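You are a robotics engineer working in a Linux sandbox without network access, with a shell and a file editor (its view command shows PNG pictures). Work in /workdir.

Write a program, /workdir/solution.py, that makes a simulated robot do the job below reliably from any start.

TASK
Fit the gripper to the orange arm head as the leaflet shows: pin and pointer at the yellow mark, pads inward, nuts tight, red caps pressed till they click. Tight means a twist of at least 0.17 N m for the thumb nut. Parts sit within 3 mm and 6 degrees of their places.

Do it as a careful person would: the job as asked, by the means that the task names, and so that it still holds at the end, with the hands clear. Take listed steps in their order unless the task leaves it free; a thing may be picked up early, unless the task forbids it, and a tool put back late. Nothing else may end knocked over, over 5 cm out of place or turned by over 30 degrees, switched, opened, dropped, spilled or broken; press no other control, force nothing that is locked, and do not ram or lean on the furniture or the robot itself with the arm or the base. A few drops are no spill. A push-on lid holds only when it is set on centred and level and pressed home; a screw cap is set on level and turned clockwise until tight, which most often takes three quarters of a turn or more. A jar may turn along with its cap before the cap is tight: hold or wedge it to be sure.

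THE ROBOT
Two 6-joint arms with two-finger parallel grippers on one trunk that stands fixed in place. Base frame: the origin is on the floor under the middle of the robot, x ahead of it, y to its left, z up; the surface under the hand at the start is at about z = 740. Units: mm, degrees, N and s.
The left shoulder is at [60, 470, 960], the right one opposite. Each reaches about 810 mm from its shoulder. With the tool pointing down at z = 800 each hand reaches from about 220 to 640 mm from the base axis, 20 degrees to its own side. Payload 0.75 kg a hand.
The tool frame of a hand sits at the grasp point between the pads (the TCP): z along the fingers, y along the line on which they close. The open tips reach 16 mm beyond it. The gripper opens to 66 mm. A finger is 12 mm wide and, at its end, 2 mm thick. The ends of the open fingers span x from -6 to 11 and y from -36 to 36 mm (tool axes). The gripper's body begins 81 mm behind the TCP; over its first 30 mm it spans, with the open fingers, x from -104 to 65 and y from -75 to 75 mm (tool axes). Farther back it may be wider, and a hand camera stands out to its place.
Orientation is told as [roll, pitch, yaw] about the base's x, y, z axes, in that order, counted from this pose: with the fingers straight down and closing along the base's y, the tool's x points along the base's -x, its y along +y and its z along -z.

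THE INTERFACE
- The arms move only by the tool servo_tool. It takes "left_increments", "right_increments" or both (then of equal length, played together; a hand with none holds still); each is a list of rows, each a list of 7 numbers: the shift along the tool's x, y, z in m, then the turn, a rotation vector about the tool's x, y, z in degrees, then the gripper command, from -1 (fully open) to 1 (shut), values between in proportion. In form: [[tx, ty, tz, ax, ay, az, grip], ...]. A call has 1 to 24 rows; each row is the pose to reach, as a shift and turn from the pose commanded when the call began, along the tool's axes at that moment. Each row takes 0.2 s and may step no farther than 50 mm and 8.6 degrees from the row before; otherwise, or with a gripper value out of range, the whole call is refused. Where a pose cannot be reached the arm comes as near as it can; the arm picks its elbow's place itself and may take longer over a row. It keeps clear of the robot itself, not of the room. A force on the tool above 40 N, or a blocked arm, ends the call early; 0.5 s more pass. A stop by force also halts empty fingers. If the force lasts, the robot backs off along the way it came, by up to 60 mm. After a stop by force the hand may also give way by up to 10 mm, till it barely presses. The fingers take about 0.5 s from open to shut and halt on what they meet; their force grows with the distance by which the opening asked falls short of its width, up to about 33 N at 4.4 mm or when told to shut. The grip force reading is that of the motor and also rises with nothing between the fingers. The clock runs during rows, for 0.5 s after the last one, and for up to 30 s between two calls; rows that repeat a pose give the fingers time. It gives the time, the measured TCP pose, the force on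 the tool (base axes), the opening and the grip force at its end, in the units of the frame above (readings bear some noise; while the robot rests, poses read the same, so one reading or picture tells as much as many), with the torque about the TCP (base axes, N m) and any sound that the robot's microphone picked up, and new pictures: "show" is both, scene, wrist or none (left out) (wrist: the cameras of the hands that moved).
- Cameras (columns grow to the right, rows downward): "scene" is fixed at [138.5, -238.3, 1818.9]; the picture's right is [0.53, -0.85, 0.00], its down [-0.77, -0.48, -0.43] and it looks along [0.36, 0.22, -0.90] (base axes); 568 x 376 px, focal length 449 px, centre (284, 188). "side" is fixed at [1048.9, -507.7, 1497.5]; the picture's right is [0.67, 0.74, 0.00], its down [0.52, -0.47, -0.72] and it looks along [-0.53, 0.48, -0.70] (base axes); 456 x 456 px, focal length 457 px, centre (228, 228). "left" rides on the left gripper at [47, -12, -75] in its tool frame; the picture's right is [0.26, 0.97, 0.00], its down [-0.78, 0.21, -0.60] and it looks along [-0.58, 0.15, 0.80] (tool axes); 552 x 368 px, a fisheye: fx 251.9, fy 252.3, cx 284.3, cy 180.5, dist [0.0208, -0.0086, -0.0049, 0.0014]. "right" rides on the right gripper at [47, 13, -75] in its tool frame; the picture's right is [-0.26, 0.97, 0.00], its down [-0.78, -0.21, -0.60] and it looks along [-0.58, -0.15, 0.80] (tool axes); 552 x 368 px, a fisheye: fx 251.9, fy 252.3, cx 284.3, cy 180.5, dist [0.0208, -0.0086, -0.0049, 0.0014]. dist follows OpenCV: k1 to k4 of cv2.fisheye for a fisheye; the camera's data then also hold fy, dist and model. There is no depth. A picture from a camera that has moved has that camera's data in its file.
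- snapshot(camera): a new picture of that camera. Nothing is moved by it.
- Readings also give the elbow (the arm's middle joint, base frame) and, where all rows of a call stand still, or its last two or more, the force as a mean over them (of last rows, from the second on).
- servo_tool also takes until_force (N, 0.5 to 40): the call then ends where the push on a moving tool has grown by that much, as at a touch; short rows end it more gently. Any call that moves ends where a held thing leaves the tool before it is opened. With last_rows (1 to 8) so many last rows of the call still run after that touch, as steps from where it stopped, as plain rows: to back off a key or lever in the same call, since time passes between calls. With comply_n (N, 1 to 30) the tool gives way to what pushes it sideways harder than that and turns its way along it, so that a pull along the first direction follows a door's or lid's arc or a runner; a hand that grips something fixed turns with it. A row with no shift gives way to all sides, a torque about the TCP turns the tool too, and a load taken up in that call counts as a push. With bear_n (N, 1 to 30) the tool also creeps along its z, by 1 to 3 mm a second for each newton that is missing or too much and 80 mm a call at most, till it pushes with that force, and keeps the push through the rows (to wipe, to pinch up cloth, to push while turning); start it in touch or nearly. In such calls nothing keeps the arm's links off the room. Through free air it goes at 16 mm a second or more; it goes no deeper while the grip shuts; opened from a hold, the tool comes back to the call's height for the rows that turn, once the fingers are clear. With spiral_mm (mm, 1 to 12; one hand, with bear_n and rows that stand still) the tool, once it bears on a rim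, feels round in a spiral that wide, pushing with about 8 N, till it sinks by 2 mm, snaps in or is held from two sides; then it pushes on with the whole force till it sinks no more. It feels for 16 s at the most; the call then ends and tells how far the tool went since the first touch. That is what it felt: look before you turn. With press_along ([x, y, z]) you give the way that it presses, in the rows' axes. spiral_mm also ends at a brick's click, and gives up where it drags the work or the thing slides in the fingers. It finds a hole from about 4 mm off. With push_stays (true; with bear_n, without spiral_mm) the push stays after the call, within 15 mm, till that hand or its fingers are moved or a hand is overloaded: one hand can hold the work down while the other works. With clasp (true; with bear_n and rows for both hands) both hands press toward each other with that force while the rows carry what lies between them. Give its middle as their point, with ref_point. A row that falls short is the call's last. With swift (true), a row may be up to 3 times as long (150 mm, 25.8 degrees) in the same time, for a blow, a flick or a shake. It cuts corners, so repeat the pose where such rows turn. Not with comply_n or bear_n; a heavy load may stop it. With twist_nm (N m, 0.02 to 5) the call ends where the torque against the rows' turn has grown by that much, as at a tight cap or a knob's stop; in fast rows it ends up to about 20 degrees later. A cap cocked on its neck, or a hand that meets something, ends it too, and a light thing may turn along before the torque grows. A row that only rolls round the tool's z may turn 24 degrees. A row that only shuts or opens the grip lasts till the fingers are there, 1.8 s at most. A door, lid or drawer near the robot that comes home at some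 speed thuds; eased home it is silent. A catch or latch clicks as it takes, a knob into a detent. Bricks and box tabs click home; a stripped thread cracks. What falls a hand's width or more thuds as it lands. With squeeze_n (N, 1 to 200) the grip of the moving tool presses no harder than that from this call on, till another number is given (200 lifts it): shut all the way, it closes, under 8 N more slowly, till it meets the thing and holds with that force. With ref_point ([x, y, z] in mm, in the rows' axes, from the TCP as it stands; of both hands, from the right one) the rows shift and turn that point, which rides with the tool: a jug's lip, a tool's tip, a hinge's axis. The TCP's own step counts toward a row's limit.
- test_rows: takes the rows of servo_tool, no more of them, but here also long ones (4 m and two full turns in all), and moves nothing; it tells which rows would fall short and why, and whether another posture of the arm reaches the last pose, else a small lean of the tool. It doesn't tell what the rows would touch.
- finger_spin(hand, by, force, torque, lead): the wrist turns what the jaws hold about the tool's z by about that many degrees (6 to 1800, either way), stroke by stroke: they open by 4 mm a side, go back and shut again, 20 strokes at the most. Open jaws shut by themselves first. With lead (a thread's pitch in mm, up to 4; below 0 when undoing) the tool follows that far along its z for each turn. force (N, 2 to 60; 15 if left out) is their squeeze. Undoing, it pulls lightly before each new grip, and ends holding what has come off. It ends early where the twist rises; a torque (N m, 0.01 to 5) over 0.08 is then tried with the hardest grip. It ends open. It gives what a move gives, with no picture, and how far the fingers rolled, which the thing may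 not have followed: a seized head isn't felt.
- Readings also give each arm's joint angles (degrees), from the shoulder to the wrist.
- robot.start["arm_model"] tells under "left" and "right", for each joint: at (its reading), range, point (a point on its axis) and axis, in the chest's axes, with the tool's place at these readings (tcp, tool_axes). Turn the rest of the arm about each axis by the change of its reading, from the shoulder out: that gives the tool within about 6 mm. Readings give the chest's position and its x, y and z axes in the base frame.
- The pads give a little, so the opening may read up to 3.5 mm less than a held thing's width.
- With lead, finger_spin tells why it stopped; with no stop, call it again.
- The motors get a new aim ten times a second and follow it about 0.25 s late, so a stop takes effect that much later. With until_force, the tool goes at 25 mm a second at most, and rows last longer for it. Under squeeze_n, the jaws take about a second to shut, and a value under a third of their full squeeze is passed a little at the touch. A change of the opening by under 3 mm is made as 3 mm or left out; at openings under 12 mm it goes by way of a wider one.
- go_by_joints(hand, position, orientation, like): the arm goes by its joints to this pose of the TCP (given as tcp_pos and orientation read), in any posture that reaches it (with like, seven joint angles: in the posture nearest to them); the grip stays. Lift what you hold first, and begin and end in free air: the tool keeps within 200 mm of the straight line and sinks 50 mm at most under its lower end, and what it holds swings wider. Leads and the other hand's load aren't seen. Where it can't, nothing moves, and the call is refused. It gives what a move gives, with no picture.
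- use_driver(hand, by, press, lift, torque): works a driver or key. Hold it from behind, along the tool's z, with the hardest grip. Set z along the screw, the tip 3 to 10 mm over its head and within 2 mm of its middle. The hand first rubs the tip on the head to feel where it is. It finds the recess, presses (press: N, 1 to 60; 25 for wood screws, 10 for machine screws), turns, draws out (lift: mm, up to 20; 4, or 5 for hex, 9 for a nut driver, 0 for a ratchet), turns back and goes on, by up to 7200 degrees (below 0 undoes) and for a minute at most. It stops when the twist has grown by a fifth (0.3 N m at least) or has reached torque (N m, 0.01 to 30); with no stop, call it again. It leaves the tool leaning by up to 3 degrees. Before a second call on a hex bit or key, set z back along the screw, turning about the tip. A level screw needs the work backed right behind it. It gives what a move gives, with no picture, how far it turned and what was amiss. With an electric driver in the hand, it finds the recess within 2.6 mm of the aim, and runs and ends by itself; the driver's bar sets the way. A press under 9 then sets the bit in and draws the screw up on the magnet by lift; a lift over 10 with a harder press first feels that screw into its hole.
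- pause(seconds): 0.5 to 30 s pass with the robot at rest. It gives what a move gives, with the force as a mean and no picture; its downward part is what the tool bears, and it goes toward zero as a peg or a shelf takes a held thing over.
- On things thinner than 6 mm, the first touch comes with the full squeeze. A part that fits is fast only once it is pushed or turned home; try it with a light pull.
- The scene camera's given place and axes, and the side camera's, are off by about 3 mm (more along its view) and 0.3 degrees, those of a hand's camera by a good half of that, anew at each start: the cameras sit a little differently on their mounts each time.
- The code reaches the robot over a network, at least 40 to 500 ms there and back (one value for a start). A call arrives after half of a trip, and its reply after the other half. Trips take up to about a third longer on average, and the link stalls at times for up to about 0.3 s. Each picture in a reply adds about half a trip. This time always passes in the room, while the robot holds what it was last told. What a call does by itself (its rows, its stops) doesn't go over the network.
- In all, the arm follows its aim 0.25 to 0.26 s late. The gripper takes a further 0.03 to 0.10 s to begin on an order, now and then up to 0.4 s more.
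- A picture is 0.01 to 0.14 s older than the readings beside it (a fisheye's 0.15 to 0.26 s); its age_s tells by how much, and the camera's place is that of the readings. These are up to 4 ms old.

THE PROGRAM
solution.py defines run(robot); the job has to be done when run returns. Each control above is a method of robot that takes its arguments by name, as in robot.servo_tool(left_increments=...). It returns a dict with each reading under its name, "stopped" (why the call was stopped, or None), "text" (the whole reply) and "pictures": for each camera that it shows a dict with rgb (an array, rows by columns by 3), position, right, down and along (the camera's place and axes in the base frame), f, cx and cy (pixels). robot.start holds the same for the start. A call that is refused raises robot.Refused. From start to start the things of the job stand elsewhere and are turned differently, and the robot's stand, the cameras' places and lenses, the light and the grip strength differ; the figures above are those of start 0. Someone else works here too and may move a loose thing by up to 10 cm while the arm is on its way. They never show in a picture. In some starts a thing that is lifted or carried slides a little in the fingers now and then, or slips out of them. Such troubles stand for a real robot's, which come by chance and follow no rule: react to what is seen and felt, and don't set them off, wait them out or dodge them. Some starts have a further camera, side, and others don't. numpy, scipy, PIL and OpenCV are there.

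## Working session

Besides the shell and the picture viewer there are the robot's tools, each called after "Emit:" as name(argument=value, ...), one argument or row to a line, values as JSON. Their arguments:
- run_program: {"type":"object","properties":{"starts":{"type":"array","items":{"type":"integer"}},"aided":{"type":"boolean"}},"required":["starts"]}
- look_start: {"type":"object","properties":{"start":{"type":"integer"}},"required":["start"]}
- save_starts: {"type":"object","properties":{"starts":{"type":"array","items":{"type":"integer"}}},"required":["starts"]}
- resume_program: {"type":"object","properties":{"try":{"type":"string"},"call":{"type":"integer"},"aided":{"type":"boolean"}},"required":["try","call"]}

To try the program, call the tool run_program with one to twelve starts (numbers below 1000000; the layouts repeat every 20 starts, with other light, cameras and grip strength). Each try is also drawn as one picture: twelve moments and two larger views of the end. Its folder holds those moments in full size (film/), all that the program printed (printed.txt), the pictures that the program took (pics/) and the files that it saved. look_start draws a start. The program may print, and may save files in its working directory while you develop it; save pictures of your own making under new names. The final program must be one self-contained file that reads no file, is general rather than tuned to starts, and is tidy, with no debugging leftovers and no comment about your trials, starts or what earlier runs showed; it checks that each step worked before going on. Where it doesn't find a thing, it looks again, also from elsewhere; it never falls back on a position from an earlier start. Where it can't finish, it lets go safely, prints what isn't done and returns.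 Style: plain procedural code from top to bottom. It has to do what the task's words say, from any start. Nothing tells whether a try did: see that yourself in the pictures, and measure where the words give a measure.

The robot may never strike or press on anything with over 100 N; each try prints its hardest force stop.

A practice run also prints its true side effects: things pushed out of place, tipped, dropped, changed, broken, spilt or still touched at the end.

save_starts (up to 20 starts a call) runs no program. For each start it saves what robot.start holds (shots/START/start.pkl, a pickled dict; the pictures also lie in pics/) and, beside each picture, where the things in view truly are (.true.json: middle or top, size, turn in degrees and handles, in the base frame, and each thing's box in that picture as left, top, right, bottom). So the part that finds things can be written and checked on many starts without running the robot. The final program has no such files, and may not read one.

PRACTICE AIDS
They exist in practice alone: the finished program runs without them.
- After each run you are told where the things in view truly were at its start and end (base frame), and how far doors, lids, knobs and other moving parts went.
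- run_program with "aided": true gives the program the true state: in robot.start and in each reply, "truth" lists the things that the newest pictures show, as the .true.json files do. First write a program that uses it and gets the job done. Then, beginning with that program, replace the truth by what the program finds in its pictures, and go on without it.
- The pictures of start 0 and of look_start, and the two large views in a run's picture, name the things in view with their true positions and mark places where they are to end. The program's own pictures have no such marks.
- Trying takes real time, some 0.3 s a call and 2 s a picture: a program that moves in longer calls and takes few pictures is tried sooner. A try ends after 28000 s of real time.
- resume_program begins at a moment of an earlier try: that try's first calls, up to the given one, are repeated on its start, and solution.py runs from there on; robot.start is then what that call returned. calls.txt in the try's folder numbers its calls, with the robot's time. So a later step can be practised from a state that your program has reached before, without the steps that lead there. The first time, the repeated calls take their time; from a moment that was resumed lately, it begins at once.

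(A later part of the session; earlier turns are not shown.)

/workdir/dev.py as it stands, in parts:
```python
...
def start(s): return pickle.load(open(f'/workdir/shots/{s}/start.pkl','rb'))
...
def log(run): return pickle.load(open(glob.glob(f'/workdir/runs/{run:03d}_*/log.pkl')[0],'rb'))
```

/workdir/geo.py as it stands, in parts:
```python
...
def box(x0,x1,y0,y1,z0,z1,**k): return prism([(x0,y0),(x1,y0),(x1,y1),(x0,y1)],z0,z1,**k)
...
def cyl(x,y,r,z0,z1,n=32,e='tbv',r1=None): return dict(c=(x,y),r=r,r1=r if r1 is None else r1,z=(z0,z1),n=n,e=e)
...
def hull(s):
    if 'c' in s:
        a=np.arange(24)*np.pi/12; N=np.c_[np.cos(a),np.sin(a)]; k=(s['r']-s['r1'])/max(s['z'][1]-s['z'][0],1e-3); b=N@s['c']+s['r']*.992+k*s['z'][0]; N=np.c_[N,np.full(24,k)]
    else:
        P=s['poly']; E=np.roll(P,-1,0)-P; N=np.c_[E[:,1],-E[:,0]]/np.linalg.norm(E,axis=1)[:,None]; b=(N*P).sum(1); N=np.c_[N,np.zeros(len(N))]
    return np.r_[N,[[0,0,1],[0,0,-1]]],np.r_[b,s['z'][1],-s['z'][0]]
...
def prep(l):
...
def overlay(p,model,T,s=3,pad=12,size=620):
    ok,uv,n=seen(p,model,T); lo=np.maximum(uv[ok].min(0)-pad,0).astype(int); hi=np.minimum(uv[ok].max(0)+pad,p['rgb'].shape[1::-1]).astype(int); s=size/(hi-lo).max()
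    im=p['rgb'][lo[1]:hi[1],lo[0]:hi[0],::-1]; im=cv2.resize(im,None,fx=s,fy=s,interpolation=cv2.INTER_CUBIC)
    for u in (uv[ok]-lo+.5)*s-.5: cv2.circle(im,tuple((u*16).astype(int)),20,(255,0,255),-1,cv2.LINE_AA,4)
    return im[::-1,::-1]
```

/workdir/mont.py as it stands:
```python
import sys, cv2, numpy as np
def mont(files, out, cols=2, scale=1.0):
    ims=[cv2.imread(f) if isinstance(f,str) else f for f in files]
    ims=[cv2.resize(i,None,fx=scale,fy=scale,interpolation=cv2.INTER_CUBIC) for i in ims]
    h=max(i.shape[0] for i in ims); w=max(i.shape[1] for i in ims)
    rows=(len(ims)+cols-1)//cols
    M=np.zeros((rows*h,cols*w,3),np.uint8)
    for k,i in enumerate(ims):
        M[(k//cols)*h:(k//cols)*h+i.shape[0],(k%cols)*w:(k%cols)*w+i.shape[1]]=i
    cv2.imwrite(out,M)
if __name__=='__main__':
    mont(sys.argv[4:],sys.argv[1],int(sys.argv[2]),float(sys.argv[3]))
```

View /workdir/view/a.png

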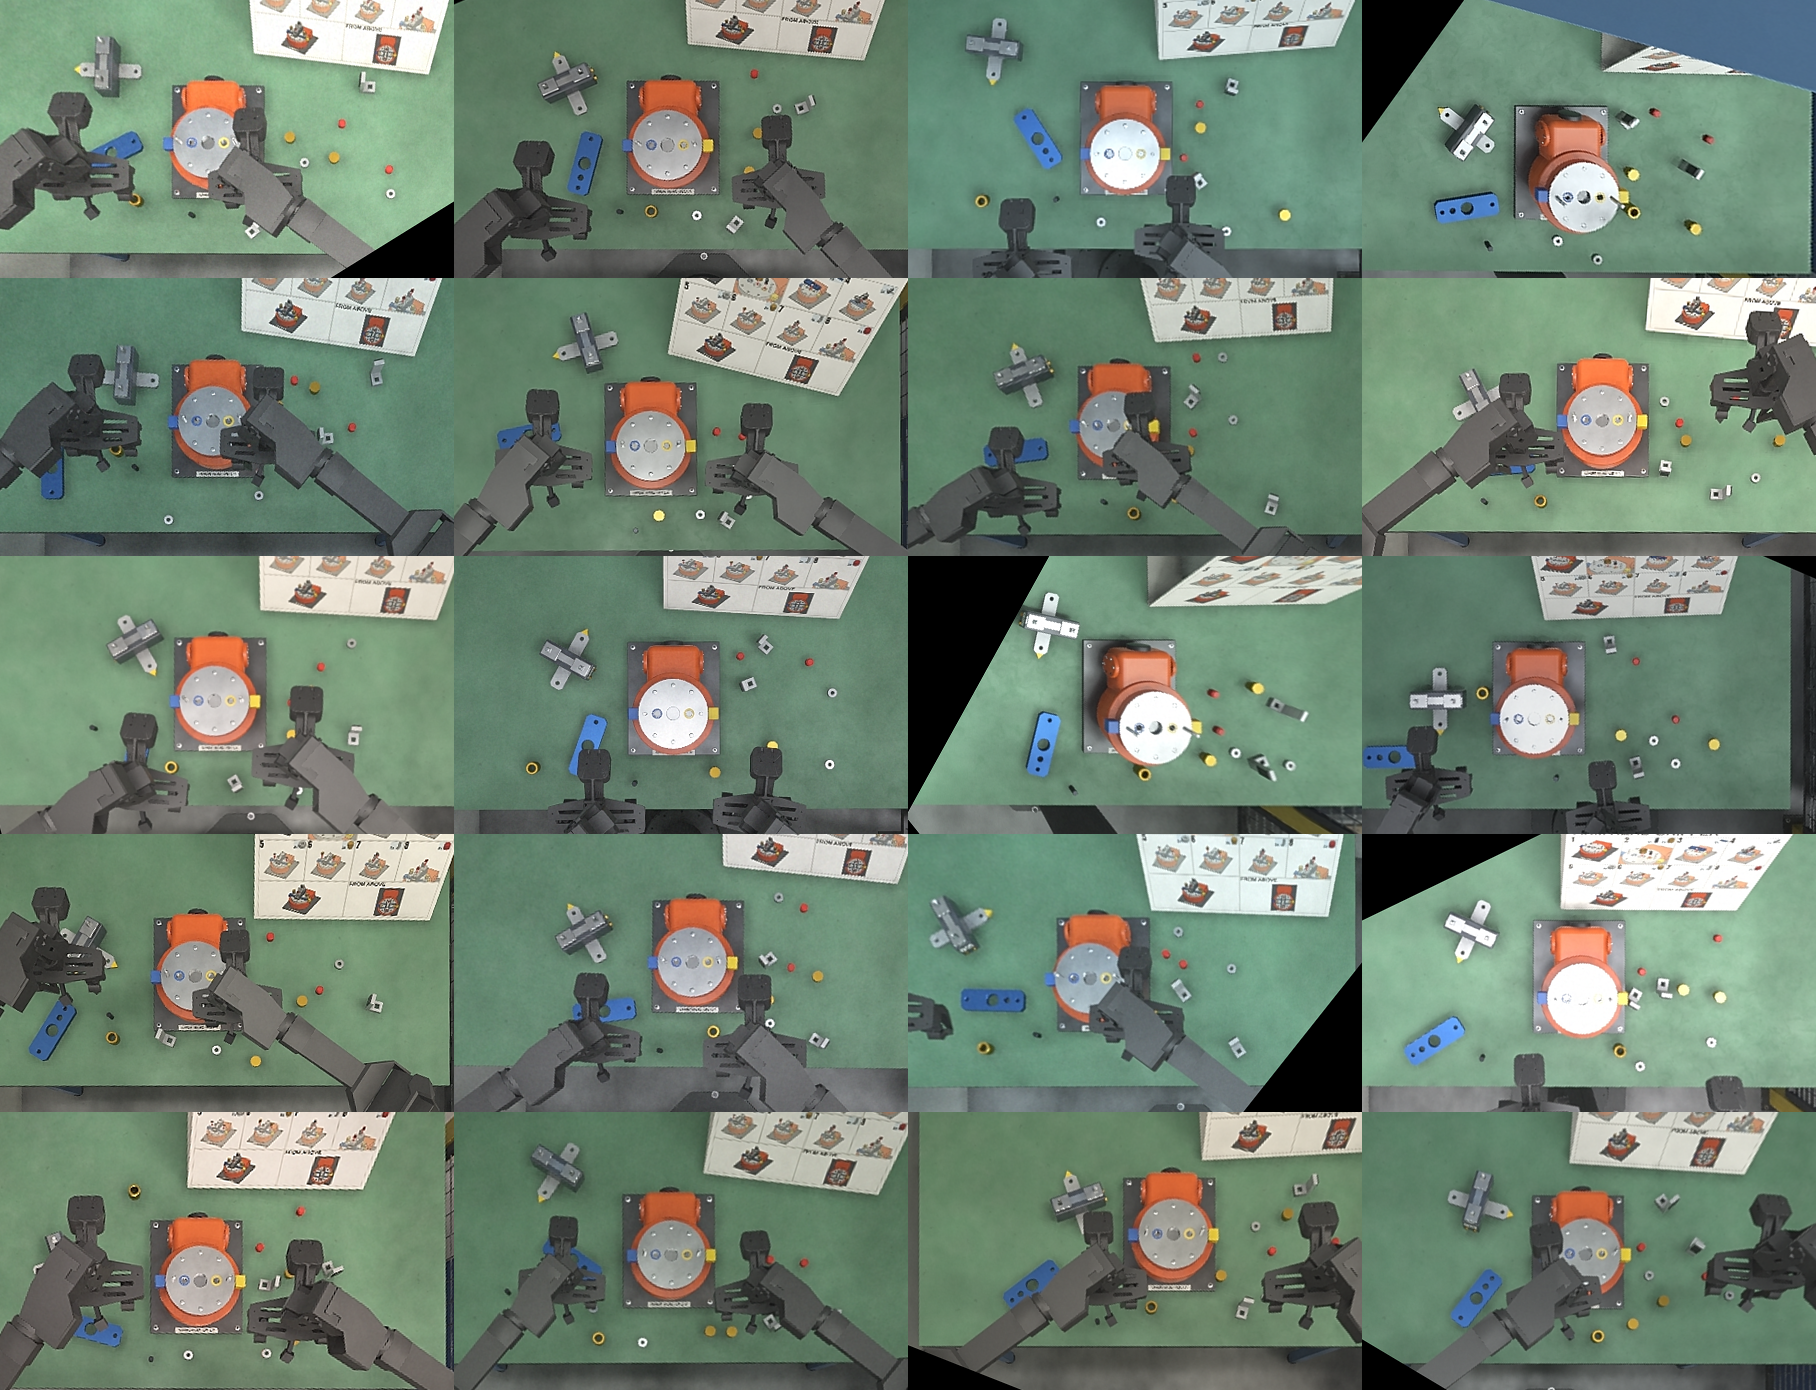

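```bash
cd /workdir; cat > g10.py <<'E'
from geo import *
from dev import log,mont,start
L=log(4); ids,Ts,par=pickle.load(open('head.pkl','rb'))
def head(a):
    return [cyl(0,0,76,-a['fh'],0,n=60),cyl(0,0,a['r'],-a['bz'],-a['fh'],n=60),box(a['x0'],a['x1'],-a['w'],a['w'],-100,-a['bz'],n=20),box(60,a['bx'],-a['bw'],a['bw'],-a['bz'],-a['bh'],n=14)]
par=dict(fh=20,r=88,bz=92,x0=-105,x1=155,w=105,bx=150,bw=62,bh=15)
k=[0,1,2,3,6,9]
O=[overlay(prep(L[ids[i]]),head(par),Ts[i],size=560,pad=400) for i in k]
mont(O,'view/a.png',3)
print({(tuple(start(s)['chest position']),str(start(s)['chest axes'])) for s in range(20)})
E
python g10.py
```

```text
{((0.0, 0.0, 960.0), '[[1.0, 0.0, 0.0], [0.0, 1.0, 0.0], [0.0, 0.0, 1.0]]'), ((0.0, -0.2, 960.0), '[[1.0, 0.0, 0.0], [0.0, 1.0, 0.0], [0.0, 0.0, 1.0]]'), ((0.1, -0.1, 959.9), '[[1.0, 0.0, 0.0], [0.0, 1.0, 0.0], [0.0, 0.0, 1.0]]'), ((-0.1, 0.1, 960.0), '[[1.0, 0.0, 0.0], [0.0, 1.0, 0.0], [0.0, 0.0, 1.0]]'), ((0.2, -0.2, 960.0), '[[1.0, 0.0, 0.0], [0.0, 1.0, 0.0], [0.0, 0.0, 1.0]]'), ((0.1, -0.2, 960.0), '[[1.0, 0.0, 0.0], [0.0, 1.0, 0.0], [0.0, 0.0, 1.0]]'), ((-0.1, 0.0, 960.0), '[[1.0, 0.0, 0.0], [0.0, 1.0, 0.0], [0.0, 0.0, 1.0]]'), ((0.1, -0.0, 960.1), '[[1.0, 0.0, 0.0], [0.0, 1.0, 0.0], [0.0, 0.0, 1.0]]'), ((-0.0, -0.1, 960.1), '[[1.0, 0.0, 0.0], [0.0, 1.0, 0.0], [0.0, 0.0, 1.0]]'), ((-0.1, -0.1, 960.0), '[[1.0, 0.0, 0.0], [0.0, 1.0, 0.0], [0.0, 0.0, 1.0]]'), ((-0.1, -0.0, 959.9), '[[1.0, 0.0, 0.0], [0.0, 1.0, 0.0], [0.0, 0.0, 1.0]]'), ((0.1, -0.0, 959.9), '[[1.0, 0.0, 0.0], [0.0, 1.0, 0.0], [0.0, 0.0, 1.0]]'), ((-0.1, -0.1, 959.9), '[[1.0, 0.0, 0.0], [0.0, 1.0, 0.0], [0.0, 0.0, 1.0]]'), ((-0.1, -0.1, 959.9), '[[1.0, 0.0004, 0.0], [-0.0004, 1.0, 0.0], [0.0, 0.0, 1.0]]'), ((0.1, 0.0, 960.0), '[[1.0, 0.0, 0.0], [0.0, 1.0, 0.0], [0.0,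 0.0, 1.0]]'), ((0.0, 0.0, 960.1), '[[1.0, 0.0, 0.0], [0.0, 1.0, 0.0], [0.0, 0.0, 1.0]]'), ((0.0, -0.1, 959.9), '[[1.0, 0.0004, 0.0], [-0.0004, 1.0, 0.0], [0.0, 0.0, 1.0]]')}
```

View /workdir/view/a.png

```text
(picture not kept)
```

```bash
cd /workdir; cat > src/a_geometry.py <<'E'
"""Fit the gripper kit to the orange arm head, in the order of the leaflet.

Units are mm, degrees and N. A pose is a 4 x 4 matrix. The parts are found with the scene camera and measured with the
hand cameras, by fitting models of their shapes to the pictures. Each arm is first calibrated on the head's flange.
"""
import cv2
import numpy as np
from scipy.optimize import least_squares
from scipy.spatial import ConvexHull
from scipy.spatial.transform import Rotation

inv, norm = np.linalg.inv, np.linalg.norm


class Trouble(Exception):
    """A step did not work."""


# ---------------------------------------------------------------- poses and the arms' geometry

def pose(shift=(0, 0, 0), turn=(0, 0, 0)):
    T = np.eye(4)
    T[:3, :3] = cv2.Rodrigues(np.radians(np.array(turn, float)))[0]
    T[:3, 3] = shift
    return T


def twist(T):
    """The shift and the turn of a pose, as six numbers."""
    return np.r_[T[:3, 3], Rotation.from_matrix(T[:3, :3]).as_rotvec(degrees=True)]


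def upright(x, y, z, yaw=0.0):
    return pose((x, y, z), (0, 0, yaw))


def raised(T, height):
    return pose((0, 0, height)) @ T


def carried(T, points):
    return np.asarray(points, float) @ T[:3, :3].T + T[:3, 3]


def yaw_of(T):
    return np.degrees(np.arctan2(T[1, 0] - T[0, 1], T[0, 0] + T[1, 1]))


def tilt_of(T):
    return np.degrees(np.arccos(np.clip(T[2, 2], -1, 1)))


HANDS = ("left", "right")
SIDE = {"left": 1, "right": -1}
UPPER_ARM, FOREARM, HAND_LENGTH = np.hypot(60, 300), 300.0, 199.7
ELBOW_BEND = np.degrees(np.arctan2(60, 300))
JOINT_LOW = np.array([-175, -104, 2, -175, 0, -175])
JOINT_HIGH = np.array([175, 70, 178, 175, 126, 175])
DOWN = pose(turn=(0, 180, 0))
TIP = pose((5, 0, 15.5))  # the point between the fingertips, in the tool frame


def shoulder(hand):
    return np.array([60, 470 * SIDE[hand], 960.0])


def links(hand, q):
    """The frames of the six joints and of the tool at these joint angles."""
    s = -SIDE[hand]
    frames = [pose(shoulder(hand), (0, 0, s * q[0]))]
    for shift, turn in (((0, 0, 0), (0, q[1], 0)), ((60, 0, 300), (0, q[2], 0)), ((0, 0, FOREARM), (0, 0, s * q[3])),
                        ((0, 0, 0), (0, q[4], 0)), ((0, 0, 0), (0, 0, s * q[5])), ((0, 0, HAND_LENGTH), (0, 0, 0))):
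        frames.append(frames[-1] @ pose(shift, turn))
    return frames


def forward(hand, q):
    return links(hand, q)[-1]


def wrist_reach(hand, T):
    """The way from the shoulder to the wrist for this tool pose."""
    return T[:3, 3] - HAND_LENGTH * T[:3, 2] - shoulder(hand)


def backward(hand, T):
    """The joint angles for this tool pose, or None where it is out of reach."""
    s, d = -SIDE[hand], wrist_reach(hand, T)
    cosine = (d @ d - UPPER_ARM ** 2 - FOREARM ** 2) / (2 * UPPER_ARM * FOREARM)
    if cosine > 1:
        return None
    bend, heading = np.arccos(cosine), np.degrees(np.arctan2(d[1], d[0]))
    rise = np.arctan2(np.hypot(d[0], d[1]), d[2]) - np.arctan2(FOREARM * np.sin(bend), UPPER_ARM + FOREARM * cosine)
    M = (pose(turn=(0, 0, heading)) @ pose(turn=(0, np.degrees(rise + bend), 0))).T @ T
    wrist = np.degrees([s * np.arctan2(M[1, 2], M[0, 2]), np.arccos(np.clip(M[2, 2], -1, 1)),
                        s * np.arctan2(M[2, 1], -M[2, 0])])
    return np.r_[s * heading, np.degrees(rise) - ELBOW_BEND, np.degrees(bend) + ELBOW_BEND, wrist]


def tool_at(point, yaw=0.0, lean=0.0, roll=0.0):
    """The tool pose with the fingertips at this point: leant about the closing line, then rolled sideways."""
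    return pose(point, (0, 0, yaw)) @ pose(turn=(0, -lean, 0)) @ pose(turn=(roll, 0, 0)) @ DOWN @ inv(TIP)


E
cat > src/b_shapes.py <<'E'
# ---------------------------------------------------------------- shapes
# A model is a list of convex solids. Each has a colour for its top and one for its sides (None: no sure colour), and
# tells which of its edges show in a picture: t(op), b(ottom), v(ertical).

COLOURS = ("table", "grey", "dark", "yellow", "red", "orange", "blue")


def slab(outline, z0, z1, top=None, side=None, edges="tbv"):
    corners = np.array(outline, float)
    along = np.roll(corners, -1, 0) - corners
    out = np.c_[along[:, 1], -along[:, 0]] / norm(along, axis=1)[:, None]
    planes = np.r_[np.c_[out, np.zeros(len(out)), -(out * corners).sum(1)], [[0, 0, -1, z0], [0, 0, 1, -z1]]]
    centre = corners.mean(0)
    return dict(corners=corners, planes=planes, centre=centre, radius=norm(corners - centre, axis=1).max(),
                z=(z0, z1), colours=(side, top), edges=edges)


def block(x0, x1, y0, y1, z0, z1, *looks):
    return slab([(x0, y0), (x1, y0), (x1, y1), (x0, y1)], z0, z1, *looks)


def strip(length, width, corner, z0, z1, *looks):
    x, y = length / 2, width / 2
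    half = [(x, corner - y), (x, y - corner), (x - corner, y), (corner - x, y)]
    return slab(half + [(-a, -b) for a, b in half], z0, z1, *looks)


def rod(x, y, radius, z0, z1, top=None, side=None, edges="tbv"):
    return dict(centre=np.array([x, y], float), radius=radius, z=(z0, z1), colours=(side, top), edges=edges)


def spot(x, y, radius, z, colour=None):
    return rod(x, y, radius, z - 0.01, z + 0.03 - radius / 1000, colour, None, "t")


def placed(model, T):
    """The model as it stands upright at this pose."""
    flat, solids = upright(*T[:3, 3], yaw_of(T)), []
    for s in model:
        rest = (s["z"][0] + T[2, 3], s["z"][1] + T[2, 3], s["colours"][1], s["colours"][0], s["edges"])
        if "corners" in s:
            solids.append(slab(s["corners"] @ flat[:2, :2].T + flat[:2, 3], *rest))
        else:
            solids.append(rod(*(flat[:2, :2] @ s["centre"] + flat[:2, 3]), s["radius"], *rest))
    return solids


TABLE_Z, FLANGE_Z = 740.0, 840.0
STUD_Y, PIN_Y, POST_X = 60.0, 35.0, 43.3

# The head's origin is the middle of the flange's face; the yellow mark lies towards -y.
HEAD = [block(-105, 155, -105, 105, -100, -92, "dark", None, ""), rod(0, 0, 90, -92, -22, "orange", "orange", ""),
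        block(60, 140, -66, 66, -92, -24, "orange", "orange", ""), block(140, 168, -25, 25, -92, -35, None, None, ""),
        rod(0, 0, 76, -22, 0, "grey", None, "t"), spot(0, 0, 14.6, 0),
        block(-12.6, 12.6, -98.7, -75, -19, -3, "yellow", "yellow"), block(-12.6, 12.6, 75, 98.7, -19, -3, "blue", "blue"),
        spot(0, -PIN_Y, 11.4, 0, "yellow"), spot(0, -PIN_Y, 7.2, 0), spot(0, PIN_Y, 11.4, 0, "blue"), spot(0, PIN_Y, 7.2, 0),
        rod(0, -STUD_Y, 4, 0, 37, None, None, "tbv"), rod(0, STUD_Y, 4, 0, 37, None, None, "tbv")]

# A part's origin is the middle of its underside. The plate's pin hole and the body's pointer lie towards +x, the
# finger's pad towards -y.
CARRIAGE = [block(-15, 15, -24, 14.7, 42.2, 47.5, "grey"), block(-5, 5, -5, 5, 47.5, 58.5, "grey"),
            rod(0, 0, 3.6, 58.5, 68.4, None, None, "tv")]
MODELS = {
    "pin": [rod(0, 0, 6, 0.3, 24.8, "dark", "dark")],
    "ring": [rod(0, 0, 14, 0.6, 24.6, "yellow", "yellow"), spot(0, 0, 9, 24.6, "dark")],
    "plate": [strip(148, 50, 8, 0, 12, "blue", "blue"), spot(0, 0, 14.8, 12), spot(PIN_Y, 0, 6.8, 12, "dark"),
              spot(STUD_Y, 0, 4.6, 12, "dark"), spot(-STUD_Y, 0, 4.6, 12, "dark")],
    "body": [block(-20, 20, -62, 62, 0.5, 42.2, "dark", "dark"), strip(148, 32, 6.4, 0, 8, "grey"),
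             slab([(74, -9.4), (86.5, 0), (74, 9.4)], 0, 8, "yellow", "yellow"),
             block(-8, 8, -19.3, 19.3, 42, 42.6, "grey", None, "t"), spot(STUD_Y, 0, 4.8, 8), spot(-STUD_Y, 0, 4.8, 8)]
    + placed(CARRIAGE, upright(0, POST_X, 0)) + placed(CARRIAGE, upright(0, -POST_X, 0, 180)),
    "washer": [rod(0, 0, 11, 0, 9, "grey"), spot(0, 0, 4.5, 9, "dark")],
    "nut": [rod(0, 0, 12, 8.2, 24, "yellow", "yellow"), rod(0, 0, 8.6, 0, 8.2, "yellow", "yellow", "bv")],
    "finger": [block(-12, 12, -15.3, 12, 0, 12.2, "grey"), block(-12, 12, -24, -15.3, 0, 55, "grey"),
               block(-10, 10, -28, -24, 27, 53, "dark", "dark"), block(-5.5, 5.5, -5.5, 5.5, 12.2, 12.23, "dark", None, "t")],
    "cap": [rod(0, 0, 9, 0, 14.7, "red", "red", "bv"), rod(0, 0, 7.5, 14.7, 17, "red", "red", "t")],
}
ROUND = ("pin", "ring", "washer", "nut", "cap")

# One of the robot's fingers, as sections along the tool's z: z, x from, x to, and how far its inner and outer faces
# stand outside the opening.
JAW = np.array([[15.5, 0.6, 9.9, 0, 1.5], [0, -5, 12.9, 1.6, 7.1], [-20, -12.5, 16.6, 3.8, 17], [-38, -19.6, 20.1, 5.8, 25],
                [-46, -24, 30, 6.7, 26], [-58, -27, 31, 8, 27], [-62, -27, 18, 8, 27], [-84, -20, 18, 8, 27]])


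def jaw_corners(section, opening, side):
    z, x0, x1, inner, outer = section
    return np.array([[x, side * (opening / 2 + y), z] for x, y in ((x0, inner), (x1, inner), (x1, outer), (x0, outer))])


def jaw_solids(opening):
    """Both fingers in the tool frame, a little oversize, as what they hide in a hand camera's picture."""
    hulls = [ConvexHull(np.concatenate([jaw_corners(s, opening, side) for s in part]))
             for side in (1, -1) for part in (JAW[:4], JAW[3:7], JAW[6:])]
    return [dict(planes=hull.equations - [0, 0, 0, 0.9]) for hull in hulls]


def extent(model):
    """The middle of a model and the radius of a ball round it."""
    low = np.min([np.r_[s["corners"].min(0) if "corners" in s else s["centre"] - s["radius"], s["z"][0]] for s in model], 0)
    high = np.max([np.r_[s["corners"].max(0) if "corners" in s else s["centre"] + s["radius"], s["z"][1]] for s in model], 0)
    return (low + high) / 2, np.hypot((high - low)[:2].max(), high[2] - low[2]) / 2


def cast(model, origin, rays):
    """For each ray: how far it goes before it meets the model, and the index of the colour there (-1: none sure)."""
    nearest, colour = np.full(len(rays), np.inf), np.full(len(rays), -1)
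    rays = np.where(abs(rays) < 1e-9, 1e-9, rays)
    for s in model:
        if "planes" in s:
            slope = s["planes"][:, :3] @ rays.T
            t = -(s["planes"] @ np.r_[origin, 1])[:, None] / slope
            enter, leave = np.where(slope < 0, t, 0).max(0), np.where(slope > 0, t, np.inf).min(0)
        else:
            d, a = origin[:2] - s["centre"], rays[:, 0] ** 2 + rays[:, 1] ** 2
            mid = -(rays[:, :2] @ d) / a
            half = np.sqrt(np.maximum(mid ** 2 - (d @ d - s["radius"] ** 2) / a, 0))
            t = (np.array(s["z"])[:, None] - origin[2]) / rays[:, 2]
            enter, leave = np.maximum(np.maximum(mid - half, t.min(0)), 0), np.minimum(mid + half, t.max(0))
        hit = (enter < leave) & (enter < nearest)
        nearest[hit] = enter[hit]
        if "colours" in s:
            side, top = (COLOURS.index(c) if c else -1 for c in s["colours"])
            colour[hit] = np.where(origin[2] + enter[hit] * rays[hit, 2] > s["z"][1] - 1e-3, top, side)
    return nearest, colour


def edge_points(model, eye, spacing):
    """Points along the model's edges as seen from the eye, and the edges' directions there."""
    points, directions, lines = [], [], []
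    for s in model:
        z0, z1 = s["z"]
        levels = [z for flag, z in (("b", z0), ("t", z1)) if flag in s["edges"]]
        if "corners" in s:
            posts = s["corners"]
            lines += [((*a, z), (*b, z)) for z in levels for a, b in zip(posts, np.roll(posts, -1, 0))]
        else:
            count = max(12, int(2 * np.pi * s["radius"] / spacing))
            angles = np.arange(count) * 2 * np.pi / count
            out = np.c_[np.cos(angles), np.sin(angles)]
            for z in levels:
                points.append(np.c_[s["centre"] + s["radius"] * out, np.full(count, z)])
                directions.append(np.c_[-out[:, 1], out[:, 0], np.zeros(count)])
            d = eye[:2] - s["centre"]
            grazing = np.arctan2(d[1], d[0]) + np.arccos(min(1, s["radius"] / norm(d))) * np.array([1, -1])
            posts = s["centre"] + s["radius"] * np.c_[np.cos(grazing), np.sin(grazing)]
        if "v" in s["edges"]:
            lines += [((*a, z0), (*a, z1)) for a in posts]
    for a, b in np.array(lines):
        count = max(2, int(norm(b - a) / spacing))
        points.append(a + np.outer((np.arange(count) + 0.7) / (count + 0.4), b - a))
        directions.append(np.tile((b - a) / norm(b - a), (count, 1)))
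    return np.concatenate(points), np.concatenate(directions)


def distances(model, points):
    """How far each point stays outside the model's solids, taken as columns that reach down to the table."""
    least = np.full(len(points), np.inf)
    for s in model:
        if "planes" in s:
            beside = (s["planes"][:-2, :2] @ points[:, :2].T + s["planes"][:-2, 3:]).max(0)
        else:
            beside = norm(points[:, :2] - s["centre"], axis=1) - s["radius"]
        least = np.minimum(least, np.maximum(beside, points[:, 2] - s["z"][1]) - s.get("margin", 0))
    return least


E
cat > c2.py <<'E'
exec(open('src/a_geometry.py').read()+open('src/b_shapes.py').read())
import geo
from dev import *
NAME={'centring ring':'ring','index pin':'pin','adaptor plate':'plate','gripper body':'body','thick washer':'washer','gripper finger':'finger','thumb nut':'nut','lock cap':'cap'}
def tpose(t):
    k=NAME[t['name']]; return k,upright(*t['centre'][:2],t['foot_top_z'][0],t['yaw'])@pose({'body':(-6,0,0),'finger':(0,8,0)}.get(k,(0,0,0)))
if __name__=='__main__':
    L=log(4); rows=[]
    def ref(im):
        f=im.reshape(-1,3).astype(float); g=(f[:,1]>1.1*f[:,0])&(f[:,1]>1.1*f[:,2])&(f[:,1]>50); return np.median(f[g],0)
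    for i in (0,6,7,8,10,12,14,15,17,19,22,27,32,35,37,38,39,40,43,44):
        im=L[i]['pic']['rgb']; r=ref(im); wb=im/r*[117,150,122]; rows.append(np.clip(wb,0,255).astype(np.uint8)[::-1,::-1,::-1][60:,100:450]); print(i,r)
    mont(rows,'view/a.png',5)
E
python c2.py | tr '\n' ' '
```

```text
0 [ 99. 112.  84.] 6 [111. 128.  95.] 7 [105. 119.  88.] 8 [108. 123.  92.] 10 [ 99. 114.  85.] 12 [ 95. 108.  81.] 14 [87. 98. 72.] 15 [108. 123.  92.] 17 [ 93. 107.  79.] 19 [109. 126.  94.] 22 [108. 141. 112.] 27 [119. 153. 123.] 32 [106. 139. 110.] 35 [ 99. 129. 102.] 37 [124. 160. 128.] 38 [ 92. 120.  95.] 39 [ 96. 122.  98.] 40 [ 87. 112.  89.] 43 [107. 141. 112.] 44 [ 96. 126. 101.] 
```

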